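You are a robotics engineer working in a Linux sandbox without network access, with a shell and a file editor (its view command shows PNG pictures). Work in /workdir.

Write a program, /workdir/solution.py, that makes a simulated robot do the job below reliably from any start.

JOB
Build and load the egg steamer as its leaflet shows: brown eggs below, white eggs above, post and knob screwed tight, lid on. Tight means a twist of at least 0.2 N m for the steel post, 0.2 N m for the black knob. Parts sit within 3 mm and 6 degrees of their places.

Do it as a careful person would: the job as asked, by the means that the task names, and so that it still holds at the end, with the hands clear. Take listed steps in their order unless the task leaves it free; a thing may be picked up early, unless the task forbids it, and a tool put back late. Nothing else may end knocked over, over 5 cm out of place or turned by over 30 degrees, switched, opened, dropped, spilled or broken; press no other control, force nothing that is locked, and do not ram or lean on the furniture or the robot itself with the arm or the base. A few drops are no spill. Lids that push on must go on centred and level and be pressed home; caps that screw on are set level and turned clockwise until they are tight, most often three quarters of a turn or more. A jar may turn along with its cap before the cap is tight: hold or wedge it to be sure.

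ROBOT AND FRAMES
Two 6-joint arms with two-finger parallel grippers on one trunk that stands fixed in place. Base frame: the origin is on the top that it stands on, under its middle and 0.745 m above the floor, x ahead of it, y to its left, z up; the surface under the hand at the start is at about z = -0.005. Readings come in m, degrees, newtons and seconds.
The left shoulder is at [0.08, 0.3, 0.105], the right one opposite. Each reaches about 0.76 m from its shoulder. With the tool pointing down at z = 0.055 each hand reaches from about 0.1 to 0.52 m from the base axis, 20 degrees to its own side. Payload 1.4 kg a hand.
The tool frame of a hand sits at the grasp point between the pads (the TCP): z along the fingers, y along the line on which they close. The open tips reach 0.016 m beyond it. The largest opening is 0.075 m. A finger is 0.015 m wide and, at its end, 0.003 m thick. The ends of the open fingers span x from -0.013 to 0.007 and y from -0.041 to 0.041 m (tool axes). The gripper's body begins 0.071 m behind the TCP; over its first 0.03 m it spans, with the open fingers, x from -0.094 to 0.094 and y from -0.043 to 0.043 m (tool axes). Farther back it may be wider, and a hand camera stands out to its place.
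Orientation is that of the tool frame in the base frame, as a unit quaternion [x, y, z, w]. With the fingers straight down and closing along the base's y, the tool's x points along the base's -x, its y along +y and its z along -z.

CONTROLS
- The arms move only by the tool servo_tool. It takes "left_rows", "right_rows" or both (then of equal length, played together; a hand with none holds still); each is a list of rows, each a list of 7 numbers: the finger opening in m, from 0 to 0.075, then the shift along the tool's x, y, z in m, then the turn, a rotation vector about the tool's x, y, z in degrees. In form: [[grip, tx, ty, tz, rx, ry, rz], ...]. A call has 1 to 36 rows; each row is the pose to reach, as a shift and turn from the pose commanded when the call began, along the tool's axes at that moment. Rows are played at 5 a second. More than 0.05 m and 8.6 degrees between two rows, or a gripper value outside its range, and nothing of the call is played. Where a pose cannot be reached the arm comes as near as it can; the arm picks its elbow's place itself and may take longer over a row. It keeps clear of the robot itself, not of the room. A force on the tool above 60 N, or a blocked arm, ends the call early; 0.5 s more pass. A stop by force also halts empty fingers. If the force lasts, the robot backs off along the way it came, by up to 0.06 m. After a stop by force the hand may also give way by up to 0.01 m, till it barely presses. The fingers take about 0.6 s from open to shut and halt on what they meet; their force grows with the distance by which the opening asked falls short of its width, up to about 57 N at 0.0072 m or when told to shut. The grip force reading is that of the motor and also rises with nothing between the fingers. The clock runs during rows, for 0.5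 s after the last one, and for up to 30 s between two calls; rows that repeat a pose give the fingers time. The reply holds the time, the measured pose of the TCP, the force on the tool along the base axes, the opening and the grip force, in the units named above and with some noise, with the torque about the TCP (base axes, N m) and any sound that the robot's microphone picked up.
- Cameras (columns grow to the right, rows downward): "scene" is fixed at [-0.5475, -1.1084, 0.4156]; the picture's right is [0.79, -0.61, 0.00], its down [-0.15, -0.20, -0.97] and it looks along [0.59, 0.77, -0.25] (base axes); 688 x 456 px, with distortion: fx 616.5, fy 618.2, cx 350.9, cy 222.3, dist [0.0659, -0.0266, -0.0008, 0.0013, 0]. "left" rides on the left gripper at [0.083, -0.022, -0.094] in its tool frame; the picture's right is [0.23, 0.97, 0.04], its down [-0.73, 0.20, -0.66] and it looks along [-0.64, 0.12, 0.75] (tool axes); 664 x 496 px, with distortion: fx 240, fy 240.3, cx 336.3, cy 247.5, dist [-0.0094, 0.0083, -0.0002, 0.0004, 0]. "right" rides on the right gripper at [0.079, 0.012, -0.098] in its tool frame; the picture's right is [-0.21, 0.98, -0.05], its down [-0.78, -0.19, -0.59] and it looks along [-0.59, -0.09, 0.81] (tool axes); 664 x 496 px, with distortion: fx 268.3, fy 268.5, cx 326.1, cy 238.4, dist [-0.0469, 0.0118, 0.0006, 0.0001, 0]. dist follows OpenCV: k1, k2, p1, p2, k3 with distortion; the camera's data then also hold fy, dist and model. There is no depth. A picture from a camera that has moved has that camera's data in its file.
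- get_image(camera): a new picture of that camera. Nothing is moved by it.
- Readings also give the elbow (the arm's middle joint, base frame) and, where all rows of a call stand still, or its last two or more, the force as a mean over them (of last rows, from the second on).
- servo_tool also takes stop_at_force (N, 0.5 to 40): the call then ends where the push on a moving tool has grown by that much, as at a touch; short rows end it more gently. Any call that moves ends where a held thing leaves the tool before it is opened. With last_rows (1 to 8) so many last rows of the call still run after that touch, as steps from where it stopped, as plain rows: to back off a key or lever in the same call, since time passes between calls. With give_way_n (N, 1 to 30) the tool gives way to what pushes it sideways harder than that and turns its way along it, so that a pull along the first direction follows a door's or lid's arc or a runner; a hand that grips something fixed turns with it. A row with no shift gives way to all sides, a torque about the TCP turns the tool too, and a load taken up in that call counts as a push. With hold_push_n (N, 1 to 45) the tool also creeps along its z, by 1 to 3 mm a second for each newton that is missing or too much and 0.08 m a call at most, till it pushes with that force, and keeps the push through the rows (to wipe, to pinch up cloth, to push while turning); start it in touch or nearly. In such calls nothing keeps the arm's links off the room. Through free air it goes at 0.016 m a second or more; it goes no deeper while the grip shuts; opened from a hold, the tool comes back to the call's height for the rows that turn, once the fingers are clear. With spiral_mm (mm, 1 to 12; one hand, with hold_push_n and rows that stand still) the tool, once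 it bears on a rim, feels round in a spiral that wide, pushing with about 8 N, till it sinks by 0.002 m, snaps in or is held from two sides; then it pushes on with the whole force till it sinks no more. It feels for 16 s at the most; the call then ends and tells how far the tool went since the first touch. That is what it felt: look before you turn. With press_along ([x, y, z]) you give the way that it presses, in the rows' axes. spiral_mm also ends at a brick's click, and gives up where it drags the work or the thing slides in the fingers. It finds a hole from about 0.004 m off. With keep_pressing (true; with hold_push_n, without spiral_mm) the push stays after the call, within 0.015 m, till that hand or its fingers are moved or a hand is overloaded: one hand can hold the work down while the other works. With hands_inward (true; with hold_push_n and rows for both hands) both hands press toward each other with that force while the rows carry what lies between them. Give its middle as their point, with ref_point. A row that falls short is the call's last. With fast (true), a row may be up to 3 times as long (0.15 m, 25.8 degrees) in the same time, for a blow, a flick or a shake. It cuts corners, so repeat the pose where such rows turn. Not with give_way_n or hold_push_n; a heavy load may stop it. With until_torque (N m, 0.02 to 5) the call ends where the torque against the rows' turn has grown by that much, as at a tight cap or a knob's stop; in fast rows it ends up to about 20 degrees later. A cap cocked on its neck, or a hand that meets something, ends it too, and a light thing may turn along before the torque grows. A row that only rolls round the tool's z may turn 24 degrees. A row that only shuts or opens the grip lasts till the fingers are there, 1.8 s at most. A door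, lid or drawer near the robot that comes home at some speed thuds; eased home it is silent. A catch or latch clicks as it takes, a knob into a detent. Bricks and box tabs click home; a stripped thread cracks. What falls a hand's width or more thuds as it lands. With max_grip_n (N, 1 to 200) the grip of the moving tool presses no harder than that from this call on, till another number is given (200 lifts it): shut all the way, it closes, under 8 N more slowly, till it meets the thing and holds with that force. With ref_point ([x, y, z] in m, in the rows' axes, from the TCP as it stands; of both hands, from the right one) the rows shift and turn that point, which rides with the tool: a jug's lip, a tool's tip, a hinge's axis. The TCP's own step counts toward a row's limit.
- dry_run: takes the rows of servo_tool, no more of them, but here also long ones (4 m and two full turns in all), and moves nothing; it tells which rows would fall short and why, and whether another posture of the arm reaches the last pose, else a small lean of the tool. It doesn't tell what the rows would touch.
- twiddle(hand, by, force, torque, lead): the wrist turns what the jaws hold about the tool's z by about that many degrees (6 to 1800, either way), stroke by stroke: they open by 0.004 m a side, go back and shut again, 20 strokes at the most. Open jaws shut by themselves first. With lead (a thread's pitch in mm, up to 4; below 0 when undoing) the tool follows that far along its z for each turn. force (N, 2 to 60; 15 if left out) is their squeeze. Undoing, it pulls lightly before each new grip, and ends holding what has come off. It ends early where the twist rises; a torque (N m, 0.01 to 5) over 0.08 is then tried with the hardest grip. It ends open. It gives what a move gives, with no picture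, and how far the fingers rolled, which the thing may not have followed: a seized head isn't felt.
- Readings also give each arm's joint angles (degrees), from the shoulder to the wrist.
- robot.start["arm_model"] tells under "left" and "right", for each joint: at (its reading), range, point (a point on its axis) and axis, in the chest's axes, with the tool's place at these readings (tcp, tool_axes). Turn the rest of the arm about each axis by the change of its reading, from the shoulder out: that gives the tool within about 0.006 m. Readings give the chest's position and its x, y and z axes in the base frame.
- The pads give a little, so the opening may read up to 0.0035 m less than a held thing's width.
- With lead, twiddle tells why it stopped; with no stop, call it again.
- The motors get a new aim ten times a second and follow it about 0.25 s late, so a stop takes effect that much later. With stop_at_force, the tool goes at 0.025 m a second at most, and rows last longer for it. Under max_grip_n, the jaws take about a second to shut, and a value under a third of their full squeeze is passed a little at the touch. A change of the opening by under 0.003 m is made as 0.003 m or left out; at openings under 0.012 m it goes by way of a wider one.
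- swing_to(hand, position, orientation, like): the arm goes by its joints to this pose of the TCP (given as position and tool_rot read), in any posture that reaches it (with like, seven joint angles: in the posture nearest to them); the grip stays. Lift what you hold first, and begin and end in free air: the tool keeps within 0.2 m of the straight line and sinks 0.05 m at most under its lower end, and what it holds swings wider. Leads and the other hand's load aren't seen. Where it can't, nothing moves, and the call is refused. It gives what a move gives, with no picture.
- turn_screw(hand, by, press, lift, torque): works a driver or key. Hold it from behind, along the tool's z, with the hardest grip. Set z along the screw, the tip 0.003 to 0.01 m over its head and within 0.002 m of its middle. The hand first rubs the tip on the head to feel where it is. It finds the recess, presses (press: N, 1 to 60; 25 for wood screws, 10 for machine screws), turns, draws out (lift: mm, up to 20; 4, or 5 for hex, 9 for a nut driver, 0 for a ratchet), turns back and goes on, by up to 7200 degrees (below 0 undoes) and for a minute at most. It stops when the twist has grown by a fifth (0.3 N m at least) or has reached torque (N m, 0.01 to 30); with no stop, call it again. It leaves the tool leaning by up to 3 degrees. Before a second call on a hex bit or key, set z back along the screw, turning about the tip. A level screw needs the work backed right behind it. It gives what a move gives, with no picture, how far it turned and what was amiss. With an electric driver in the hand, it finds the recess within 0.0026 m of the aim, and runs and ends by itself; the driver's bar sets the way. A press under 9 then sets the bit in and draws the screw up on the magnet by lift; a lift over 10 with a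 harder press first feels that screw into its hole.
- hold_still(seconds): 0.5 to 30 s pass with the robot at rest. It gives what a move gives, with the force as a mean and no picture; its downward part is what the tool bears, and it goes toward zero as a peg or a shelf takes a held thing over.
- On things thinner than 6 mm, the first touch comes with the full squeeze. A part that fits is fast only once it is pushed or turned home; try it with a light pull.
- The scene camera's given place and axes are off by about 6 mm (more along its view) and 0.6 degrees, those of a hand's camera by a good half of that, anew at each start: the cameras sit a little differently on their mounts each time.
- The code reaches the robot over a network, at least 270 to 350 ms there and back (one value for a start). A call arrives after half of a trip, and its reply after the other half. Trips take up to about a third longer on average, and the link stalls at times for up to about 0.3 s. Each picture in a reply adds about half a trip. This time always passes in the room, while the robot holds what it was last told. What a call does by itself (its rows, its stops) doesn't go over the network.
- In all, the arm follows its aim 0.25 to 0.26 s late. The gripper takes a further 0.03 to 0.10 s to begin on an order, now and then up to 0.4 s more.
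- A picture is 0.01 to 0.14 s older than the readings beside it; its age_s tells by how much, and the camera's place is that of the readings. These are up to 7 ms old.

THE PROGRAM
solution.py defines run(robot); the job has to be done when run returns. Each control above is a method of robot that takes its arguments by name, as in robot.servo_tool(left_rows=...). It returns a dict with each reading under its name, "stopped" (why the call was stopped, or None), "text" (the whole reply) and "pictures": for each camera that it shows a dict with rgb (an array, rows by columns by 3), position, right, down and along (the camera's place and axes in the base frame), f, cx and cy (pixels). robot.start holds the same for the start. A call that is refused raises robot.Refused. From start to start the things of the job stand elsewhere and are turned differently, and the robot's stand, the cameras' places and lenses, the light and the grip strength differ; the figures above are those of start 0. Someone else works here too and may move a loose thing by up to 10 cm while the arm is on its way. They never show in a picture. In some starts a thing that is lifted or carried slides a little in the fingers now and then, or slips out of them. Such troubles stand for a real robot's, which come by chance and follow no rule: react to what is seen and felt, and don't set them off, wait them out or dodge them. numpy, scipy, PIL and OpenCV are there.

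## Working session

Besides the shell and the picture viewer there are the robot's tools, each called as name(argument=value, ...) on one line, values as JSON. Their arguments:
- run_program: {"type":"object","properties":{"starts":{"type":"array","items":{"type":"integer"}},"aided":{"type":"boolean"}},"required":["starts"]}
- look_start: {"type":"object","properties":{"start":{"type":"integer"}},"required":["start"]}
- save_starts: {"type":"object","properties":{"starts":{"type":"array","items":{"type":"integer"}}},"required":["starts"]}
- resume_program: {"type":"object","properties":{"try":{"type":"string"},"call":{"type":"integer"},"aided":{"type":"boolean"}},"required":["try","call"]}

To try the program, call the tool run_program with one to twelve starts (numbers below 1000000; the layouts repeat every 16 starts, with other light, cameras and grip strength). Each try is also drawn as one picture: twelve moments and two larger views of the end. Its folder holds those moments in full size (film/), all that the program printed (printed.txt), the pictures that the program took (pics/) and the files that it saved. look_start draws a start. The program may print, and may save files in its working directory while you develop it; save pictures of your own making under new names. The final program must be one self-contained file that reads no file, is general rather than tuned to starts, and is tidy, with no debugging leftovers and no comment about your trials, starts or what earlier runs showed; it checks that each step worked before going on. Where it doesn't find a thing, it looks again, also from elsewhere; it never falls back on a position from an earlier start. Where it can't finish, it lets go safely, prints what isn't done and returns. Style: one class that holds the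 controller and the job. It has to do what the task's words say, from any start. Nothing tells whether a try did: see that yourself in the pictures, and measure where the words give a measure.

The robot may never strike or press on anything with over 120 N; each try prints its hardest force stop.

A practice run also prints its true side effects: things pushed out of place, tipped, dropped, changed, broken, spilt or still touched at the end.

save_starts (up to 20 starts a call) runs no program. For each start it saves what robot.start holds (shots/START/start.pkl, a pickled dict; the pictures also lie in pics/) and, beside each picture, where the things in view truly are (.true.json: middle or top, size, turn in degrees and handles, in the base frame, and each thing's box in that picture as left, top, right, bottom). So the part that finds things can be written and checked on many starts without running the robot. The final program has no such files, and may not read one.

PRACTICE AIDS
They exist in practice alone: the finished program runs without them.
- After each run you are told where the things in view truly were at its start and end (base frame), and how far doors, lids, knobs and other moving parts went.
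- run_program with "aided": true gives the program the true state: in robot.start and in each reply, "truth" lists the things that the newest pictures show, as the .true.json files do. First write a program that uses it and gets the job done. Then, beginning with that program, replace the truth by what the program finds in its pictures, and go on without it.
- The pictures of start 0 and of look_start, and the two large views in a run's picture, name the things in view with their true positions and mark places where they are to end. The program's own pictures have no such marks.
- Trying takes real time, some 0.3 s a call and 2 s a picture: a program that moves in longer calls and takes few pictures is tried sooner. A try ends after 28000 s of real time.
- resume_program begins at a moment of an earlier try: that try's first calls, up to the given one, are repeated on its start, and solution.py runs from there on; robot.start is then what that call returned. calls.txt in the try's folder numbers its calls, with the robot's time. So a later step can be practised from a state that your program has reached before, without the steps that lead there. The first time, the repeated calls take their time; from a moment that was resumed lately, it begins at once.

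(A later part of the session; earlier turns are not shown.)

```bash
cd /workdir; cat src/h_*
```

```text
    # ------------------------------------------------------------ looking round

    def tour(self):
        """Pictures the table with both hands, and finds on the way how their cameras sit and how they tint things."""
        views = []
        for hand in SIDE:
            for *figures, self.jaws[hand] in SURVEY:
                self.travel(hand, posture(hand, *figures))
                views.append(self.view(hand))
            self.park(hand)
            own = views[-len(SURVEY):]
            self.sight_fingers([view for view in own if view.opening > 70])
            self.sight_fingers([view for view in own if view.opening < 5])
            self.casts[hand] = self.casts[hand] * colour_cast(own)
            for view in own:
                view.free, view.cast = gripper_mask(view, self.lens_mount(hand), view.opening), self.casts[hand]
        return views

    def survey(self):
        views = self.tour()
        self.base = self.base or self.find_base(views)
        if not self.base:
            for spot in np.array(SEARCH_SPOTS, float):
                self.base = self.base or self.find_base(self.look_about(spot, 120, 2))
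            raise RuntimeError('the steamer base did not show at first sight')
        self.seek_missing(views)
        heights = self.map_clutter(views)
        views.clear()
        self.set_clutter(heights)
        for name, count in KIT.items():
            while len(self.named(name)) < count and self.search(name, SEARCH_SPOTS):
                pass

    def vantage(self, spot, radius, earlier, low):
        """Pictures the area about a spot from where a hand sees it well, and otherwise than earlier views did."""
        area, options = spot + np.vstack([ring(radius * share, 0, 8)[:, :3] for share in (0.3, 1)]), []
        for hand in SIDE:
            inward, lens = -SIDE[hand] * bearing(spot - SHOULDER[hand]) / DEG, self.first_views[hand]
            figures = self.random.uniform([inward - 40, 170, 70, -90, -15], [inward + 40, 520, 270, 90, 70], (1500, 5))
            q = posture(hand, *figures.T)
            q = q[leeway(q) > 4]
            cameras, lens.free = self.tool(hand, q) @ self.lens_mount(hand), gripper_mask(lens, self.lens_mount(hand), 75)
            seen, sights = carry(inverse(cameras), area), cameras[:, :3, 3] - spot
            clear = np.all([rod_gap(top - 30 * Z, cameras[:, None, :3, 3], area, 55) > 0 for top in SHOULDER.values()], 0)
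            merits = (in_picture(lens, project(lens, seen)) & (seen[..., 2] > 20) & clear).mean(1) ** 2
            merits *= (self.room(hand, q, 30 if low else HEADROOM) > 26) / (np.linalg.norm(sights, axis=1) + 60)
            merits *= level(unit(sights)) ** (2 * low) * (0.1 if self.held(hand) else 1) * (np.abs(q[:, 0]) < 105 * DEG)
            for view in earlier:
                merits *= np.minimum(0.1 + np.linalg.norm(unit(sights) - unit(view.given[:3, 3] - spot), axis=1), 0.8)
            options.append((merits.max(), hand, q[merits.argmax()]))
        merit, hand, q = max(options, key=lambda option: option[0])
        if merit > 0:
            self.jaws[hand] = 0 if self.held(hand) else 75
            self.travel(hand, q)
        return self.view(hand)

    def look_about(self, spot, radius, count, low=False):
        views = []
        for _ in range(count):
            views.append(self.vantage(spot, radius, views, low))
        return views

    def search(self, name, spots):
        """Looks for one more part of this name about each spot in turn, and harder where it was last seen."""
        for spot in np.array(spots, float):
            likely = tuple(spot) not in SEARCH_SPOTS
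            views, area = self.look_about(spot, 120, 2 + likely), grid_about(spot[0] + [-190, 190], spot[1] + [-190, 190])
            self.map_edges(views)
            for thing in self.seek(views, name, 1, area, leniency=0.1 * (likely and name.endswith('egg'))):
                under = level(TABLE_GRID - self.middle(thing)[:2]) < EXTENT[thing.kind] * self.scale + 12
                self.set_clutter(np.where(under, np.minimum(self.clutter, 19 * (thing.kind == 'egg')), self.clutter))
                return thing
        return None

    def relocate(self, thing, keep=False):
        """Looks for a thing that is not where it was. If it shows nowhere near, it is forgotten or kept as an obstacle."""
        note('RELOCATE', thing.name, self.middle(thing), thing.doubts)
        if thing.bearer != 'table' and self.recheck(thing):
            thing.doubts += 1
            return
        self.things.remove(thing)
        self.search_spots = [self.middle(thing) * [1, 1, 0]] + SEARCH_SPOTS
        found = self.search(thing.name, self.search_spots[:1])
        if found:
            found.doubts = thing.doubts + (apart(self.where(found), self.where(thing)) < 10)
        elif keep:
            thing.doubts += 1
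            self.things.append(thing)

    def sight(self, view, thing):
        """Updates a thing, which may have slid, from a picture. Tells if it is there, or None if that doesn't show."""
        root = thing
        while not isinstance(root.bearer, str):
            root = root.bearer
        rolls, lying = root.kind == 'egg' and root.bearer != 'table', tilt(root.pose) > 0.3
        freedom = spread((4, 0.8, 4), 0.5 if rolls else 4) if root.bearer in SIDE else resting_spread(root.kind, lying, 4, 2)
        before, best, top, verdict = self.snapshot(), None, SUPPORT[thing.kind] - 0.1 * rolls, False
        for slide, handicap in ((0.3, 0), (2.5, 0.04), (8, 0.1), (9, 0.13)):
            self.loosen(root.key, freedom * (slide / 4) ** 2 + spread(0, 25 * (rolls and slide > 5)))
            fit = self.measure(view, thing, widely=slide > 8 or (1 < slide < 5 and top < 0.7 and self.bulky_load(thing)))
            if fit is None or fit.share < 0.5 or fit.support - handicap > SUPPORT[thing.kind] - 0.2:
                verdict = None
            if fit is None or fit.share < (0.15 if thing is self.base else 0.25):
                break
            note(' sight', thing.name, slide, fit.support, fit.share, fit.strain)
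            if fit.support - handicap > top and fit.strain < 25:
                best, top = (fit, self.snapshot()), fit.support - handicap
            stays = fit.support > 0.5 if rolls else root is not thing and EXTENT[thing.kind] < 50
            if top > (0.88 if root.bearer == 'table' else 0.8) or (slide > 1 and stays):
                break
            if slide > 5 and not rolls and (best or fit.share < 0.5):
                break
        self.value, self.covariance = best[1] if best else before
        if best:
            best[0].accept()
        return True if best else verdict

    def look(self, hand, *things):
        self.latest = self.view(hand)
        return [self.sight(self.latest, thing) for thing in things]

    def steamer(self):
        """The large parts of the steamer as far as it is built."""
        return [self.base] + self.seated('glass collar') + self.seated('egg rack')

    def rethink(self, views, thing, guesses):
        """Puts a thing at that guess of pose and covariance which the pictures bear out best, favouring the first."""
        merits = []
        for T, covariance in guesses:
            before = self.snapshot()
            self.put(thing, thing.bearer, T, covariance)
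            merit = self.follow(views, thing, finely=True) + 0.05 * (not merits)
            merits.append(merit - (tilt(inverse(T) @ self.where(thing)) > 30 * DEG))
            self.value, self.covariance = before
        note('rethink', thing.name, np.array(merits))
        self.put(thing, thing.bearer, *guesses[np.argmax(merits)])
        return self.follow(views, thing)

    def find_steamer(self, lost=False):
        """Finds how the steamer is turned and, if it is lost, where it has gone. Gives the pictures taken."""
        T = self.where(self.base)
        views = self.look_about(self.middle(self.base), 120 if lost else 95, 2 + lost)
        if lost:
            self.map_edges(views)
            spots = grid_about(T[0, 3] + [-150, 150], T[1, 3] + [-150, 150])
            cells = peaks(self.score_table(views, 'base', False, spots)[0], 5)
            places = [T] + [pose((*spots[cell], self.table), T[:3, :3]) for cell in cells]
            self.rethink(views, self.base, [(place, resting_spread('base', False)) for place in places])
        turned = self.where(self.base) @ about(Z, self.handle_turn(views, self.base))
        self.put(self.base, 'table', turned, resting_spread('base', False, 2))
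        self.follow(views, self.base)
        return views

    def find_stance(self, views, egg):
        """Finds whether an egg stands or lies, and where its tip points."""
        upright = pose(self.where(egg)[:3, 3])
        tipped = upright @ about(Z, np.arange(0, 360, 40) * DEG)[:, None] @ about(Y, np.arange(30, 180, 22) * DEG)
        return self.rethink(views, egg, [(upright, resting_spread('egg', egg.bearer != 'table')),
                                         *((T, resting_spread('egg', True, tipping=5)) for T in tipped.reshape(-1, 4, 4))])

    def recheck(self, thing):
        """Finds the steamer anew and looks from several sides at a part that should be on it. Tells if it is."""
        views = self.find_steamer(lost=True) + self.look_about(self.middle(thing), EXTENT[thing.kind], 2, low=True)
        if thing.kind == 'egg':
            support, thing.studied = self.find_stance(views, thing), True
        else:
            guesses = [(self.where(thing) @ rest, spread(1.5, 3)) for rest in rest_poses(thing.kind, False)]
            support = self.rethink(views, thing, guesses)
        note('RECHECK', thing.name, support, show_view(self, views[0]), show_view(self, views[-1]))
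        return support > SUPPORT[thing.kind] - 0.1

    def study(self, thing):
        """Looks at an egg that doesn't stand from several sides, to tell its tip from its blunt end."""
        if thing.kind == 'egg' and tilt(self.where(thing)) > 12 * DEG and not thing.studied:
            self.find_stance(self.look_about(self.middle(thing), 30, 3), thing)
            thing.studied = True

    # ------------------------------------------------------------ handling

    def inspect(self, hand, thing, close):
        """Looks at a thing and its neighbours and finds those again that have gone. Tells if all was in place."""
        near = [other for other in self.things if other.bearer == 'table' and other not in (thing, self.base)
                and not other.doubts and apart(self.where(other), self.where(thing)) < 220]
        shown = self.look(hand, thing, *near)
        if close and not thing.doubts and thing.bearer == 'table':
            shown[0] = bool(shown[0])
        gone = [other for other, there in zip([thing] + near, shown) if there is False]
        for other in gone:
            self.relocate(other, keep=other is not thing)
        return not gone

    def grips(self, hand, thing):
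        return self.opening[hand] > 0.2 * thing.hold.width

    def pick(self, plan):
        """Closes in on a thing, looking on the way, and lifts it. Tells if it is in the hand."""
        hand, thing, planned = plan.hand, plan.thing, self.where(plan.thing)
        grip = thing.hold = plan.hold
        hover, views = self.hover(thing, planned), []
        note('PICK', thing.name, hand, plan.cost, 'lean', tilt(plan.grasp @ FINGERS_DOWN) / DEG, 'RELAY' * (plan.seat.bearer == 'table'))
        self.jaws[hand] = self.jaw_gap(thing)
        for rise in (70, 0):
            self.travel(hand, self.standoff(hand, over(self.where(thing) @ plan.grasp, hover), rise))
            if not self.inspect(hand, thing, close=not rise):
                return False
            views.append(self.latest)
            if thing.kind == 'egg' and thing.bearer == 'table' and not rise and not thing.studied:
                self.find_stance(views, thing)
                thing.pose = thing.pose @ about(Z, untwist(inverse(self.where(thing)) @ planned)[5])
            if apart(self.where(thing), planned) > 6 or tilt(inverse(planned) @ self.where(thing)) > 10 * DEG:
                return False
        self.settle(hand, over(self.where(thing) @ plan.grasp, hover), 2.5)
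        self.glide(hand, over(self.where(thing) @ plan.grasp, 20))
        self.settle(hand, over(self.where(thing) @ plan.grasp, 6), 1)
        if self.look(hand, thing)[0] is not False or thing.doubts:
            self.approach(hand, self.where(thing) @ plan.grasp)
            self.shut(hand, grip.force)
        note('gripped', self.opening[hand], grip.width * self.scale, self.reading[hand + '_grip_force'])
        tool, T = self.tool(hand), self.where(thing)
        if not self.grips(hand, thing) or abs(self.opening[hand] - grip.width * self.scale) > grip.leeway:
            self.set_jaws(hand, self.jaw_gap(thing))
            self.barred[hand].append(self.q[hand])
            self.glide(hand, over(tool, hover))
            self.relocate(thing)
            return False
        origin = inverse(self.frame(thing.bearer)) @ T
        plan.origin = self.seat(thing.kind, thing.bearer, pose(origin[:3, 3] / self.scale, origin[:3, :3]), final=False)
        off_centre = carry(inverse(tool) @ T @ plan.grasp, grip.depth * Z)[1]
        give = spread((0.7, 0.3, 0.7), 0.3 if thing.kind == 'egg' else 1.5)
        self.put(thing, hand, pose(-off_centre * tool[:3, 1]) @ T, give, 8 * Z)
        thing.weight = grip.weight * self.scale ** 3
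        self.lift(hand, thing, hover, aside=plan.origin.bearer == 'table' and EXTENT[thing.kind] > 50)
        self.look(hand, thing)
        return True

    def lift(self, hand, thing, height, aside):
        """Lifts a thing that was just gripped. It may first be drawn aside, out from under whatever overhangs its rim."""
        tool, others = self.tool(hand), [other for other in self.things if other is not thing]
        shifts = np.vstack([0 * Z] + [ring(radius, 0, 16)[:, :3] for radius in (6, 12, 20) if aside])
        hulls = carry(raised(self.where(thing), np.linspace(3, height + 20, 8)), HULLS[thing.kind] * self.scale)
        points = hulls.reshape(-1, 3) + shifts[:, None]
        merits = np.minimum(self.gap_to(others, points).min(1), 9) + 0.3 * np.minimum(self.clutter_gap(points).min(1), 5)
        shift = shifts[np.argmax(merits - 0.2 * level(shifts))]
        if shift.any():
            note('DRAWN ASIDE', thing.name, shift, merits[0], merits.max())
            self.glide(hand, pose(shift + 4 * Z) @ tool, step=4)
        goal = pose(shift) @ over(tool, height)
        self.glide(hand, goal)
        if thing.hold.weight > HEAVY:
            self.weigh(hand, goal)

    def grasp_on(self, thing):
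        """The tool's pose in the frame of the thing that it holds."""
        return inverse(self.where(thing)) @ self.tool(thing.bearer)

    def has_slid(self, plan):
        now, planned = inverse(self.grasp_on(plan.thing)), inverse(plan.grasp)
        return tilt(plan.grasp @ now) > 8 * DEG or np.linalg.norm(carry(now - planned, plan.thing.hold.points.mean(0))) > 8

    def tool_for(self, plan, height):
        """The tool pose that holds a plan's thing at this height over its seat."""
        if not self.grips(plan.hand, plan.thing) or self.has_slid(plan):
            raise RuntimeError(f'the {plan.thing.name} has slipped')
        return raised(self.frame(plan.seat.bearer) @ plan.pose, height) @ self.grasp_on(plan.thing)

    def nearest_stop(self, plan):
        """The best stop that a held thing can be taken to as it is held, or else the place that it came from."""
        stops = [(30, plan.origin), *itertools.islice(self.stops(plan.thing, plan.seat), 300)]
        grasp = self.grasp_on(plan.thing)
        return min(stops, key=lambda stop: stop[0] + self.placing(plan.hand, plan.thing, grasp, stop[1])[0])[1]

    def bring_over(self, plan, retry=True):
        """Carries a thing over its seat or, if it has slid so that it can't go there, over a stop."""
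        hand, thing = plan.hand, plan.thing
        cost, T = self.placing(hand, thing, self.grasp_on(thing), plan.seat)
        if not np.isfinite(cost) and not self.has_slid(plan):
            cost, T = self.placing(hand, thing, plan.grasp, plan.seat)
        if not np.isfinite(cost):
            plan.seat = self.nearest_stop(plan)
            cost, T = self.placing(hand, thing, self.grasp_on(thing), plan.seat)
        plan.grasp, plan.pose = self.grasp_on(thing), inverse(self.frame(plan.seat.bearer)) @ T
        self.travel(hand, self.joints(hand, self.tool_for(plan, plan.seat.lift)))
        shown = self.look(hand, thing, *self.steamer(), *(self.seated('white egg') or self.seated('brown egg')))[1:]
        if retry and plan.seat.bearer != 'table' and False in shown and True not in shown:
            note('LOST STEAMER')
            self.find_steamer(lost=True)
            self.bring_over(plan, retry=False)

    def lower(self, plan, height):
        """Brings a thing down to a height just over its seat and lines it up there by sight."""
        heavy = plan.thing.hold.weight > HEAVY
        self.glide(plan.hand, self.tool_for(plan, min(height + 16 + 12 * heavy, plan.seat.lift)))
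        if heavy:
            self.settle(plan.hand, self.tool_for(plan, height + 22), 1.5)
            self.glide(plan.hand, self.tool_for(plan, height + 12))
        self.settle(plan.hand, self.tool_for(plan, height + 1), 1)
        self.look(plan.hand, plan.thing, *self.steamer())
        self.settle(plan.hand, self.tool_for(plan, height))

    def release(self, plan):
        hand, thing, T = plan.hand, plan.thing, self.where(plan.thing)
        self.put(thing, plan.seat.bearer, T, spread(1.5, 2))
        self.let_go(hand, self.jaw_gap(thing, loosely=True))
        self.glide(hand, over(self.tool(hand), self.hover(thing, T)))

    def set_down(self, plan):
        """Stands or lays a thing on a bare seat."""
        self.lower(plan, 5)
        self.approach(plan.hand, self.tool_for(plan, -1.5))
        self.release(plan)

    def next_plan(self, name, seats):
        loose = [thing for thing in self.named(name) if not thing.seat]
        loose = [thing for thing in loose if thing.bearer != 'table'] or loose or [self.search(name, self.search_spots)]
        if not loose[0]:
            raise RuntimeError(f'no {name} is to be seen')
        for thing in loose:
            self.study(thing)
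        plan = self.choose(loose, seats)
        if not np.isfinite(plan.cost):
            self.forget_mishaps()
            self.relocate(plan.thing, keep=True)
            raise RuntimeError(f'neither hand can take the {name}')
        return plan

    def fetch(self, name, seats):
        """Brings a part of this name over one of the seats, with a stop for a new grasp if need be."""
        for _ in range(12):
            if not any(map(self.held, SIDE)):
                self.errand = self.next_plan(name, seats)
                if not self.pick(self.errand):
                    continue
            self.bring_over(self.errand)
            if self.errand.seat.final:
                return self.errand
            self.put_aside(self.errand)
        raise RuntimeError(f'the {name} could not be picked up')

    def put_aside(self, plan):
        self.set_down(plan)
        self.put(plan.thing, plan.seat.bearer, self.frame(plan.seat.bearer) @ plan.pose,
                 resting_spread(plan.thing.kind, tilt(plan.pose) > 0.3))
        plan.thing.studied = False

    def feel_top(self, plan, top):
        """Feels, well off centre, how high over its seat a part meets the top of its stud."""
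        for _ in range(4):
            error = self.approach(plan.hand, self.tool_for(plan, top - PECK) @ pose(4.5 * Y))[2] - PECK
            top += error
            note('FELT', plan.thing.name, error, top)
            if abs(error) < 0.8:
                return top
        raise RuntimeError(f'the {plan.thing.name} does not meet its stud')

    def thread_on(self, plan, top, depth=PECK):
        """Pecks a part onto a stud or rim whose top it meets this high over its seat. Gives the shift at which it sinks in.

        The pecks spiral out, farthest along the camera's line of sight, of which the pictures tell least."""
        sight = unit((self.where(plan.thing) - self.camera(self.latest))[:3, 3]) * [1, 1, 0]
        lead, heights, heavy = np.zeros(3), [], plan.thing.hold.weight > HEAVY
        for peck in range(14 if heavy else 36):
            if heavy and peck % 8 == 3:
                self.look(plan.hand, plan.thing)
            spot = 0.45 * np.sqrt(max(0, peck - 1)) * turn(Z * 2.4 * peck)[:, 0]
            spot += sight * (spot @ sight - 0.6 * (peck > 0))
            miss = self.approach(plan.hand, pose(spot + lead) @ self.tool_for(plan, top - depth))
            heights.append(miss[2])
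            if miss[2] < max(depth, np.median(heights)) - depth / 2:
                note('PECKS', plan.thing.name, np.array(heights), peck + 1)
                return pose(spot)
            lead = np.clip(lead - 0.6 * (miss + lead), -2.5, 2.5) * [1, 1, 0]
        note('NOPECK', plan.thing.name, np.array(heights))
        self.glide(plan.hand, self.tool_for(plan, plan.seat.lift))
        self.find_steamer(lost=True)
        raise RuntimeError(f'the {plan.thing.name} does not go on')

    def push_on(self, plan, top, height):
        """Threads a part on its stud, pushes it down toward a height over its seat and checks that it has sunk."""
        self.lower(plan, top + 3)
        top = self.feel_top(plan, top)
        height += self.glide(plan.hand, self.thread_on(plan, top) @ self.tool_for(plan, height), step=4)[2]
        note('SUNK', plan.thing.name, top - height)
        if height > top - 2:
            raise RuntimeError(f'the {plan.thing.name} is not on its stud')
```

```bash
cd /workdir; cp dev/final_v3.py solution.py; cat src/e_*; cat src/i_*
```

```text
    # ------------------------------------------------------------ finding the parts

    def new_thing(self, name, T, covariance):
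        kind = name.split()[-1]
        thing = SimpleNamespace(key=next(self.serial), name=name, kind=kind, hold=HOLDS.get(kind),
                                seat=None, doubts=0, studied=False, weight=0)
        self.put(thing, 'table', T, covariance)
        return thing

    def find_base(self, views):
        """Finds the red base with the arms' errors still unknown, and learns most of them from it."""
        guesses = []
        for view in views:
            camera = self.camera(view)
            maps, sizes = sky_maps(view, camera), np.arange(0.86, 1.25, 0.035)
            scores = np.array([table_scores(maps, camera[:3, 3] - Z * self.table, 'base', [pose()], size, TABLE_GRID)[0]
                               for size in sizes])
            for cell in peaks(scores.max(0), 2):
                M = inverse(camera) @ pose((*TABLE_GRID[cell], self.table))
                M[:3, 3] /= sizes[scores[:, cell[0], cell[1]].argmax()]
                wall = redness(colours_at(view, carry(M, ring(66, 28, 36)[:, :3])))
                if (wall > 0.2).sum() > 5:
                    guesses.append((scores.max(0)[cell], view, M))
        base = None
        for _, view, M in sorted(guesses, key=lambda guess: -guess[0]):
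            M[:3, 3] *= self.scale
            T = self.camera(view) @ M
            thing = base or self.new_thing('steamer base', pose((*T[:2, 3], self.table)), spread((30, 30, 0.05), 0.02))
            fit = self.measure(view, thing, pose(M[:3, 3], (inverse(self.camera(view)) @ self.where(thing))[:3, :3]))
            if fit and fit.support > 0.6 and fit.share > 0.5 and fit.strain < 30:
                fit.accept()
                base = thing
            elif base is None:
                self.drop_unknown(thing.key)
        if base:
            base.pose = base.pose @ about(Z, self.handle_turn(views, base))
            self.things.append(base)
        return base

    def handle_turn(self, views, base):
        """How far the base's red handles are turned from where they were thought to be."""
        band, red = carry(self.where(base), ring(81, 26, 360)[:, :3] * self.scale), np.zeros(360)
        for view in views:
            camera = self.camera(view)
            pixels = project(view, carry(inverse(camera), band))
            eye = (inverse(self.where(base)) @ camera)[:3, 3] / self.scale
            far = 3 * ring(81, 26, 360)[:, :3] - 2 * eye
            shown = in_picture(view, pixels) & ~hidden(far, eye, [(0, 69, 0, 39)])
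            red += shown * (np.clip(redness(sample(view.colour, pixels[None])[0] / view.cast), 0.05, 0.25) - 0.12) / (eye @ eye)
        match = ndimage.gaussian_filter1d(ndimage.uniform_filter1d(red[:180] + red[180:], 25, mode='wrap'), 3, mode='wrap')
        return wrap((match.argmax() + 0.5) * DEG, np.pi) if match.max() > 0 else 0.0

    def score_table(self, views, kind, lying, spots):
        """Sums over the pictures how well a part fits at each spot; also gives its likeliest pose at a cell."""
        rests, total, layers = rest_poses(kind, lying), np.zeros(spots.shape[:2], np.float32), []
        for view in views:
            eye = view.mapped_from[:3, 3] - Z * self.table
            scores, choice = table_scores(view.maps, eye, kind, rests, self.scale, spots)
            scores *= np.minimum(1, 350 ** 2 / (((spots - eye[:2]) ** 2).sum(-1) + eye[2] ** 2))
            total += scores
            layers.append((scores.astype(np.float16), choice, eye))

        def pose_at(cell):
            _, choice, eye = max(layers, key=lambda layer: layer[0][cell])
            rest = about(Z, bearing(spots[cell] - eye[:2])) @ rests[choice[cell]]
            return pose(np.r_[spots[cell], self.table] + rest[:3, 3] * self.scale, rest[:3, :3])

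        return cv2.GaussianBlur(total, (0, 0), 0.8), pose_at

    def map_edges(self, views):
        for view in views:
            view.mapped_from = self.camera(view)
            view.maps = sky_maps(view, view.mapped_from)

    def follow(self, views, thing, most=6, finely=False):
        """Measures a thing in the nearest pictures that show it. Gives how sure they are of it, from 0 to 1."""
        place, weights, supports = self.where(thing)[:3, 3], [], []
        ranges = [np.linalg.norm(self.camera(view)[:3, 3] - place) for view in views]
        for i in np.argsort(ranges):
            fit = self.measure(views[i], thing) if ranges[i] < 700 and len(weights) < most else None
            if fit and fit.share > 0.35:
                if fit.support > SUPPORT[thing.kind] and fit.strain < 25:
                    fit.accept()
                weights.append(fit.share ** 2 / fit.blur)
                unlike = looks_like(views[i], fit.pose, fit.scale, thing.name) is False
                supports.append((fit.closeness if finely else fit.support) - 0.25 * unlike)
        best = np.argsort(-np.multiply(weights, np.power(supports, 3)))[:3]
        weights, supports = np.array(weights)[best], np.array(supports)[best]
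        return (weights @ supports + 0.2 * (SUPPORT[thing.kind] - 0.25)) / (weights.sum() + 0.2)

    def middle(self, thing):
        return carry(self.where(thing), Z * MIDDLE[thing.kind] * self.scale)

    def taken(self, spot):
        return any(np.linalg.norm(self.middle(other)[:2] - spot) < min(EXTENT[other.kind], 65) * self.scale + 6
                   for other in self.things if other.bearer == 'table')

    def try_out(self, views, name, T, lying):
        """How well the pictures bear out a part at this pose."""
        before = self.snapshot()
        merit = self.follow(views, self.new_thing(name, T, resting_spread(name.split()[-1], lying)), 4)
        self.value, self.covariance = before
        return merit

    def seek(self, views, name, count=1, spots=TABLE_GRID, leniency=0):
        """Adds the best matches of a named part in these pictures to the known things, and gives them."""
        kind, trials, found = name.split()[-1], [], []
        for lying in (False, True)[:1 + (kind in MAY_LIE)]:
            scores, pose_at = self.score_table(views, kind, lying, spots)
            tried, toppled = 0, lying and kind == 'egg'
            for cell in peaks(scores, 50):
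                if tried > count + 2 or self.taken(spots[cell]):
                    continue
                T = pose_at(cell)
                votes = [looks_like(view, inverse(view.mapped_from) @ T, self.scale, name) for view in views
                         if apart(view.mapped_from, T) < 600]
                if votes.count(True) > 0.4 * votes.count(False):
                    tried += 1
                    for guess in T @ about(X, [0, np.pi][:1 + toppled]):
                        merit = self.try_out(views, name, guess, lying) + 0.05 * scores[cell]
                        note(name, '%.2f%s' % (merit, spots[cell].astype(int)) + 'L' * lying) if merit > 0.4 else 0
                        if merit > SUPPORT[kind] + 0.09 * (kind == 'knob') - leniency:
                            trials.append((merit - 0.1 * toppled, spots[cell], guess, lying))
        for merit, spot, T, lying in sorted(trials, key=lambda trial: -trial[0]):
            if len(found) < count and not self.taken(spot):
                found.append(self.new_thing(name, T, resting_spread(kind, lying)))
                self.follow(views, found[-1])
                self.things.append(found[-1])
        return found

    def named(self, name):
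        return [thing for thing in self.things if thing.name == name]

    def seek_missing(self, views):
        for names in (('egg rack', 'glass collar', 'brown egg'), KIT):
            self.map_edges(views)
            for name in names:
                if len(self.named(name)) < KIT[name]:
                    self.seek(views, name, KIT[name] - len(self.named(name)))

    def map_clutter(self, views):
        """Gives every spot that shows neither bare table nor a part the height that something there may have."""
        floor = np.c_[TABLE_GRID.reshape(-1, 2), np.full(TABLE_GRID.size // 2, self.table)]
        bare, blue, seen = np.zeros((3, len(floor)))
        for view in views:
            camera = self.camera(view)
            points = carry(inverse(camera), floor)
            pixels = project(view, points)
            ranges = np.linalg.norm(points, axis=1)
            free = view.free.astype(np.uint8)
            for thing in self.things:
                hull = carry(inverse(camera) @ self.where(thing), HULLS[thing.kind] * self.scale * 1.04)
                if hull[:, 2].min() > 10:
                    cv2.fillConvexPoly(free, cv2.convexHull(project(view, hull).astype(np.int32)), 0)
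            shown = np.flatnonzero(in_picture(SimpleNamespace(free=cv2.erode(free, np.ones((9, 9))) > 0), pixels)
                                   & (ranges < 750) & (points[:, 2] > 20))
            u, v = pixels[shown].round().astype(int).T
            colours = np.log(view.colour[v, u] / view.cast + 8)
            tints = colours - colours.mean(1, keepdims=True)
            plain = cv2.blur(roughness(view), (5, 5))[v, u] < 1.6 * view.grain + 0.5
            near = plain & (floor[shown, 0] > 0) & (floor[shown, 0] < 500) & (np.abs(floor[shown, 1]) < 600)
            near &= tints[:, 2] - tints[:, 0] < 0.3
            if near.sum() > 1500:
                tints -= np.median(tints[near], 0)
                light = colours.mean(1) - np.median(colours[near].mean(1))
                weight = (300 / ranges[shown]) ** 4
                seen[shown] += weight
                bare[shown] += weight * (plain & (np.linalg.norm(tints, axis=1) < 0.09) & (np.abs(light) < 0.8))
                blue[shown] += weight * (tints[:, 2] - tints[:, 0] > 0.3)
        bare, blue, seen = ((votes > 0.35 * seen).reshape(TABLE_GRID.shape[:2]) for votes in (bare, blue, seen))
        ahead = TABLE_GRID[..., 0] > 480
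        for thing in self.things:
            offsets, extent = TABLE_GRID - self.middle(thing)[:2], EXTENT[thing.kind] * self.scale + 12
            bare |= level(offsets) < extent
            ahead &= np.hypot(np.maximum(offsets[..., 0], 0), offsets[..., 1]) > extent
        disc = cv2.getStructuringElement(cv2.MORPH_ELLIPSE, (9, 9))
        tray = cv2.dilate(cv2.morphologyEx(blue.astype(np.uint8), cv2.MORPH_CLOSE, disc, iterations=2), disc)
        tray = cv2.morphologyEx(tray, cv2.MORPH_OPEN, disc, iterations=4) > 0
        unknown = cv2.morphologyEx((~bare & ~tray).astype(np.uint8), cv2.MORPH_OPEN, disc)
        pots = np.minimum(7.5 * cv2.distanceTransform(unknown, cv2.DIST_L2, 3), 55)
        behind = np.maximum.accumulate(ahead & seen & ~bare & ~tray, 0)
        behind = ndimage.binary_opening(ndimage.binary_closing(behind, np.ones((1, 15))), np.ones((1, 50)))
        boards = 7 * np.cumsum(ndimage.binary_dilation(behind, np.ones((9, 9))) & ahead, 0)
        return np.max([pots, 19 * tray, np.minimum(boards, 280)], 0)

    # ------------------------------------------------------------ the steps of the leaflet

    def seated(self, name):
        return sorted((thing for thing in self.named(name) if thing.seat), key=lambda thing: self.where(thing)[2, 3])

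    def check_seat(self, plan, shift, degrees):
        """Looks whether a thing that was let go sits this near to its seat."""
        thing, seat = plan.thing, self.frame(plan.seat.bearer) @ plan.pose
        T = pose((*seat[:2, 3], self.where(thing)[2, 3]), self.where(thing)[:3, :3])
        self.put(thing, thing.bearer, T, spread((0.5, 0.5, 1.5), 2))
        shown = self.look(plan.hand, *self.steamer(), thing)[-1] or self.recheck(thing)
        off = inverse(self.frame(plan.seat.bearer) @ plan.pose) @ self.where(thing)
        note('SEAT', thing.name, shown, off[:3, 3], tilt(off) / DEG)
        if not shown or np.linalg.norm(off[:3, 3]) > shift or tilt(off) > degrees * DEG:
            raise RuntimeError(f'the {thing.name} does not sit in its place')
        thing.seat = plan.seat
        self.pin(thing)

    def pin(self, thing):
        """Notes that a seated thing is at its seat, within the play that it has there."""
        seat = self.frame(thing.bearer) @ thing.seat.pose
        heading = bearing((inverse(seat) @ self.where(thing))[:3, 0])
        self.put(thing, thing.bearer, seat @ about(Z, heading), spread((0.3, 0.3, 0.5), (0.2, 0.2, 3)))

    def fit_rack(self, tier):
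        lower = self.seated('egg rack')
        heading = bearing((inverse(self.where(self.base)) @ self.where(lower[0]))[:3, 0]) if lower else 30 * DEG
        turns = heading + np.arange(0, 360, 120 if lower else 60) * DEG
        plan = self.fetch('egg rack', [self.seat('rack', self.base, pose(Z * SEAT_HEIGHTS[tier]), turns)])
        self.push_on(plan, (STUD + 14.5) * self.scale, -2)
        self.release(plan)
        self.check_seat(plan, 2.5, 2.5)

    def start_screw(self, name):
        kind = name.split()[-1]
        plan = self.fetch(name, [self.seat(kind, self.base, pose(Z * SEAT_HEIGHTS[kind]))])
        self.push_on(plan, STUD * self.scale, 1)
        note('ONSTUD', (inverse(self.where(self.base) @ plan.pose) @ self.where(plan.thing))[:3, 3])
        self.release(plan)
        self.check_seat(plan, 8, 4)

    def roll(self, hand, tool, axis, start, end, push=0):
        """Swings the tool clockwise about a plumb axis from one angle to another. Gives the torque against it."""
        angles = np.linspace(start, end, 3 + int(abs(end - start) / (13 * DEG)))[1:]
        self.trace(hand, self.joints(hand, swung(tool, axis, -angles)), push)
        return self.reading[hand + '_ft_torque'][2]

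    def spin(self, hand, tool, axis, span, limit):
        """Takes a screw lightly and turns it briskly, so that the loaded steamer is handled as briefly as can be.

        Gives how far it ran under the torque limit, and lets go if that is the whole span."""
        path = self.joints(hand, swung(tool, axis, -np.linspace(0, span, 2 + int(span / (18 * DEG)))))
        aims = [self.aim[hand]] + self.aims(hand, path[1:], 8) + self.aims(hand, path[-2:])[1:] * 2
        aims = np.clip(aims, JOINT_LOW, JOINT_HIGH)
        *rows, last = self.rows(hand, aims)
        rows, self.aim[hand] = [[0, *row[1:]] for row in rows] + [last], aims[-1]
        if not cut_short(self.command('servo_tool', **{hand + '_rows': rows}, fast=True, max_grip_n=20, until_torque=limit)):
            return span
        self.rest(hand)
        return np.clip(-untwist(self.tool(hand) @ inverse(tool))[5], 0, span - 5 * DEG)

    def screw(self, thing, height, snug):
        """Turns a screw stroke by stroke till it is tight or takes no more torque. Gives the torque reached."""
        hand, grasp, span = self.plan_stroke(thing, height * self.scale)
        if hand is None:
            raise RuntimeError(f'neither hand can turn the {thing.name}')
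        note('STROKE', hand, span / DEG, tilt(grasp @ FINGERS_DOWN) / DEG)
        self.jaws[hand] = self.jaw_gap(thing)
        self.travel(hand, self.joints(hand, raised(self.where(thing) @ grasp, 22)))
        self.look(hand, *self.steamer())
        tool, axis, marks = self.where(thing) @ grasp, self.where(thing)[:3, 3], np.linspace(0, span / 2, 6)
        self.settle(hand, raised(tool, 6), 1.5)
        idle = np.mean([self.roll(hand, raised(tool, 4), axis, *ends) for ends in zip(marks, marks[1:])])
        note('IDLE', idle)
        angle, turns, limit, torques = marks[-1], 0, 0.075, []
        while turns < 14:
            turns += span / (360 * DEG)
            self.roll(hand, raised(tool, 4), axis, angle, 0)
            brisk = thing.kind == 'knob' and turns < 9 and not snug
            self.settle(hand, tool, 1.7 if brisk else 1)
            angle, done = 0, False
            if brisk:
                note('at', t := time.time())
                angle = self.spin(hand, tool, axis, span, limit)
                note('SPIN', angle / DEG, time.time() - t, self.tool(hand)[:3, 3] - tool[:3, 3], screw_truth(self, thing))
                if angle == span:
                    continue
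                snug, limit = True, limit + 0.03
            self.shut(hand)
            if self.opening[hand] < 12:
                raise RuntimeError(f'the {thing.name} is not between the fingers')
            note('SHUT', self.opening[hand], self.reading[hand + '_grip_force'], self.tool(hand)[:3, 3] - tool[:3, 3])
            while angle < span - DEG and not done:
                start, angle = angle, min(span, angle + (5 if snug else 21) * DEG)
                push = min(18 + 4 * len(torques), 46) if snug else 12
                torques.append(self.roll(hand, tool, axis, start, angle, push) - idle)
                note('ROLL', angle / DEG, torques[-1], self.reading[hand + '_contact_force'], screw_truth(self, thing))
                snug = max(torques[-3:]) > 0.1
                torques = torques if snug else []
                done = sum(np.greater(torques, 1.5 * TIGHT)) > 1 or len(torques) > 13
            self.let_go(hand, self.jaw_gap(thing))
            if done:
                self.glide(hand, raised(self.tool(hand), 22))
                return sorted(torques)[-2]
        raise RuntimeError(f'the {thing.name} turns without getting tight')

    def tighten(self, name, *heights):
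        """Screws a part home, gripping it at each of these heights till one gives ample torque."""
        thing, torque = self.seated(name)[0], 0
        for height in heights:
            if torque < 1.5 * TIGHT:
                torque = max(torque, self.screw(thing, height, torque > 0))
        note('TIGHT', name, torque)
        if torque < 1.15 * TIGHT:
            raise RuntimeError(f'the {name} took only {torque:.2f} N m')

    def find_holes(self):
        """Finds how the base and the top rack are turned, since they may have gone round with a screw."""
        rack = self.seated('egg rack')[-1]
        for lost in (False, True):
            views = self.find_steamer(lost) + self.look_about(self.middle(rack), 70, 2)
            guesses = [(self.where(rack) @ rest, spread(0.3, (0.2, 0.2, 5))) for rest in rest_poses('rack', False)]
            if self.rethink(views, rack, guesses) > SUPPORT['rack']:
                return
        raise RuntimeError("the rack's holes are not to be seen")

    def load_egg(self, name):
        rack = self.seated('egg rack')[-1]
        holes = [pose(HOLE_CIRCLE * turn(Z * third)[:, 0] + Z * SEAT_HEIGHTS['egg']) for third in np.arange(3) * 120 * DEG]
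        seats = [seat for seat in (self.seat('egg', rack, hole) for hole in holes)
                 if all(apart(seat.pose, egg.seat.pose) > 20 for egg in self.seated(name))]
        plan = self.fetch(name, seats)
        self.set_down(plan)
        self.check_seat(plan, 5, 15)

    def level_eggs(self, name, degrees):
        """Looks at the top rack's eggs from the sides and sets those anew that lean more than this."""
        rack = self.seated('egg rack')[-1]
        for allowed in np.geomspace(degrees, 5.5, 5):
            while len(self.seated(name)) < KIT[name]:
                self.load_egg(name)
            eggs, views = self.seated(name), self.look_about(self.middle(rack) + 18 * Z, 55, 4, low=True)
            for egg in eggs:
                self.put(egg, rack, self.where(egg), spread(0.7, (8, 8, 0.1)))
            sightings = np.sum([[bool(self.sight(view, thing)) for thing in [rack] + eggs] for view in views], 0)
            for egg in itertools.compress(eggs, sightings[1:] < 2):
                self.find_stance(views, egg)
            note('LEAN', sightings, *['%.1f/%s' % (tilt(self.where(egg)) / DEG, (true_of(self, egg) or '--')[1]) for egg in eggs], show_view(self, views[0]))
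            leaning = [egg for egg in eggs if tilt(self.where(egg)) > allowed * DEG]
            if not leaning:
                return
            for egg in leaning:
                egg.seat, egg.studied = None, True
        raise RuntimeError(f'a {name} keeps leaning')

    def fit_glass(self, name):
        kind = name.split()[-1]
        bearer = (self.seated('glass collar') or [self.base])[0]
        plan = self.fetch(name, [self.seat(kind, bearer, pose(Z * SEAT_HEIGHTS[kind]))])
        self.lower(plan, SKIRT * self.scale + 3)
        self.thread_on(plan, SKIRT * self.scale, 7)
        self.release(plan)
        self.check_seat(plan, 2.5, 1.5)

    # ------------------------------------------------------------ the job

    def free_hand(self, hand, keep):
        """Lifts what a hand holds and, unless it is kept, sets it aside. Else looks for what it has lost, and draws it back."""
        thing = self.held(hand)
        if thing:
            seat, T = self.errand.seat, self.where(thing)
            place = self.frame(seat.bearer) @ seat.pose
            if self.grips(hand, thing):
                if apart(T, place) < 40:
                    self.glide(hand, raised(self.tool(hand), max(0, place[2, 3] + seat.lift - T[2, 3])))
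                if not keep:
                    self.errand.seat = self.nearest_stop(self.errand)
                    self.bring_over(self.errand)
                    self.put_aside(self.errand)
                return
            if apart(T, place) < 20:
                self.put(thing, seat.bearer, place, spread(2, 3))
            else:
                self.put(thing, 'table', pose((*T[:2, 3], self.table)), resting_spread(thing.kind, False))
        if not self.parked(hand):
            self.let_go(hand, min(75, self.opening[hand] + 12))
            self.lead(hand, self.standoff(hand, self.tool(hand), 50))
        if thing:
            self.relocate(thing)

    def steps(self):
        return [('finding the parts', self.survey),
                ('the lower rack', self.fit_rack, 'lower rack'),
                ('setting the post on its stud', self.start_screw, 'steel post'),
                ('tightening the post', self.tighten, 'steel post', 34, 2),
                ("finding the lower rack's holes", self.find_holes),
                *[('a brown egg', self.load_egg, 'brown egg')] * 3,
                ('standing the brown eggs upright', self.level_eggs, 'brown egg', 1.6),
                ('the collar', self.fit_glass, 'glass collar'),
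                ('the upper rack', self.fit_rack, 'upper rack'),
                ('setting the knob on the post', self.start_screw, 'black knob'),
                ('tightening the knob', self.tighten, 'black knob', 12, 7),
                ("finding the upper rack's holes", self.find_holes),
                *[('a white egg', self.load_egg, 'white egg')] * 3,
                ('standing the white eggs upright', self.level_eggs, 'white egg', 3.1),
                ('the lid', self.fit_glass, 'glass lid')]

    def attempt(self, step, *arguments):
        """Tries a step till it works, freeing the hands after each mishap. Tells if it did."""
        self.forget_mishaps()
        for mishaps in range(ATTEMPTS):
            try:
                for hand in SIDE if mishaps else ():
                    self.free_hand(hand, keep=mishaps % 3)
                step(*arguments)
                return True
            except (RuntimeError, ValueError, self.robot.Refused) as trouble:
                note('TROUBLE', trouble, '' if isinstance(trouble, RuntimeError) else traceback.format_exc())
                print(f'Trouble: {trouble}')
        return False

    def stand_clear(self):
        for hand in SIDE:
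            self.free_hand(hand, keep=False)
        for hand in SIDE:
            self.park(hand)

    def work(self):
        left = list(itertools.dropwhile(lambda step: self.attempt(*step[1:]), self.steps()))
        if not self.attempt(self.stand_clear):
            left.append(('drawing the hands back',))
        print('Not done: ' + ', '.join(step[0] for step in left) if left else 'The steamer is built and loaded.')
```

```bash
cd /workdir; grep -n "def approach" -A22 src/f_move.py; grep -n "def glide" -A16 src/f_move.py; grep -n "SHOULDER\b" src/[a-d]* src/g* | head -20; grep -n "FOOT\|foot\|feet\|mast\|MAST" src/* | head; grep -n "^STUD\|^PECK\|^SUPPORT\|^SEARCH_SPOTS\|^EXTENT\|^ATTEMPTS" src/*
```

```text
100:    def approach(self, hand, T):
101-        """Comes down on a pose with a run-up of every joint, so that friction always holds each back the same way."""
102-        q, run_up, load = self.joints(hand, T), RUN_UP.copy(), self.held(hand)
103-        J, lever = jacobian(hand, q), (self.where(load) - self.tool(hand))[:3, 3] if load else np.zeros(3)
104-        drift = (J[:3] + np.cross(J[3:], lever, axis=0))[:2]
105-        run_up[3:5] = np.clip(np.linalg.solve(drift[:, 3:5], -drift @ run_up), -4 * DEG, 4 * DEG)
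106-        self.trace(hand, q + np.outer([1, 1, 0.65, 0.3, 0], run_up))
107-        note('approach', self.tool(hand)[:3, 3] - T[:3, 3], 'dq', (self.q[hand] - q) / DEG, 'sag', self.sag[hand] / DEG, 'F', self.reading[hand + '_contact_force'])
108-        return self.tool(hand)[:3, 3] - T[:3, 3]
109-
110-    def settle(self, hand, T, within=0.6):
111-        """Brings the tool to a pose in free air and learns how far the joints fall short there."""
112-        sag = self.sag[hand]
113-        for _ in range(5):
114-            miss = self.approach(hand, T)
115-            if miss[2] > 2.5 and self.reading[hand + '_contact_force'][2] > 8:
116-                self.sag[hand] = sag
117-                self.give_up(hand, 'touches something')
118-            self.sag[hand] = np.clip(self.sag[hand] + 0.85 * (self.joints(hand, T) - self.q[hand]), -2 * DEG, 2 * DEG)
119-            if level(miss) < within and abs(miss[2]) < 2 * within:
120-                break
121-
122-    def weigh(self, hand, T):
91:    def glide(self, hand, T, step=8, push=0):
92-        """Moves the tool straight to a pose; gives how far it ends from there."""
93-        here = self.tool(hand)
94-        move = untwist(inverse(here) @ T)
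95-        count = 1 + int(max(np.linalg.norm(move[:3]) / step, np.linalg.norm(move[3:]) / (4 * DEG)))
96-        self.trace(hand, self.joints(hand, np.array([here @ twist(move * (i + 1) / count) for i in range(count)])), push)
97-        note('glide', self.tool(hand)[:3, 3] - T[:3, 3], 'dq', (self.q[hand] - self.joints(hand, T)) / DEG, 'F', self.reading[hand + '_contact_force'])
98-        return self.tool(hand)[:3, 3] - T[:3, 3]
99-
100-    def approach(self, hand, T):
101-        """Comes down on a pose with a run-up of every joint, so that friction always holds each back the same way."""
102-        q, run_up, load = self.joints(hand, T), RUN_UP.copy(), self.held(hand)
103-        J, lever = jacobian(hand, q), (self.where(load) - self.tool(hand))[:3, 3] if load else np.zeros(3)
104-        drift = (J[:3] + np.cross(J[3:], lever, axis=0))[:2]
105-        run_up[3:5] = np.clip(np.linalg.solve(drift[:, 3:5], -drift @ run_up), -4 * DEG, 4 * DEG)
106-        self.trace(hand, q + np.outer([1, 1, 0.65, 0.3, 0], run_up))
107-        note('approach', self.tool(hand)[:3, 3] - T[:3, 3], 'dq', (self.q[hand] - q) / DEG, 'sag', self.sag[hand] / DEG, 'F', self.reading[hand + '_contact_force'])
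src/a_geo.py:88:SHOULDER = {hand: np.array([60., 300 * side, 105]) for hand, side in SIDE.items()}
src/a_geo.py:101:    return SHOULDER[hand] + np.stack([out * np.cos(q[..., :1]), out * np.sin(q[..., :1]), up], -1)
src/a_geo.py:111:    wrist = carry(T, -WRIST_TO_TOOL) - SHOULDER[hand]
src/a_geo.py:129:    return joints_for(hand, pose(SHOULDER[hand] * [1, 1, 0]) @ about(Z, inward * way) @ pose(place)
src/d_state.py:27:    near = min(level(grasp[:3, 3] - top) for top in SHOULDER.values()) < 115
src/d_state.py:143:        return pose(SHOULDER[hand]) @ twist(self.value[hand, 'arm']) @ pose(-SHOULDER[hand])
src/d_state.py:242:        screens = [(pose(-shoulder) @ camera, [(0, 40, -105, 45)]) for shoulder in SHOULDER.values()
src/g_plan.py:51:        rods += [(top - 90 * Z, top, 54) for top in SHOULDER.values()]
src/g_plan.py:236:        room = np.min([self.clutter_gap(spots), *(level(spots - shoulder) - 120 for shoulder in SHOULDER.values()),
src/c_vision.py:133:    In these maps a thing that circles the camera's foot only shifts along the columns."""
src/d_state.py:26:    """A tool pose drawn up along its pads. At the foot of an arm, whose shoulder overhangs it, it is also drawn back."""
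src/g_plan.py:46:        """Distance to the mast, the arms' feet and pedestals, the upper arm, the other arm and the side of the work area."""
src/g_plan.py:57:        feet = box_gap(np.abs(x - 62) - 38, np.abs(np.abs(y) - 300) - 111, z - 66) - 3
src/g_plan.py:59:        return np.minimum(np.minimum(gaps, feet) - self.caution, fence - SIDE[hand] * y)
src/b_shapes.py:32:EXTENT = {'base': 90, 'rack': 60, 'post': 42, 'knob': 17, 'collar': 71, 'lid': 71, 'egg': 27}
src/c_vision.py:237:SUPPORT = {'base': 0.6, 'rack': 0.55, 'post': 0.5, 'knob': 0.55, 'collar': 0.5, 'lid': 0.5, 'egg': 0.7}
src/c_work.py:15:SEARCH_SPOTS = [(x, y, 0) for x in (560, 120, 340) for y in (-440, -150, 150, 440)] + [(-40, -430, 0), (-40, 430, 0)]
src/c_work.py:21:ATTEMPTS = 9
src/c_work.py:41:STUD, SKIRT, PECK = 9.5, 7, 4
```

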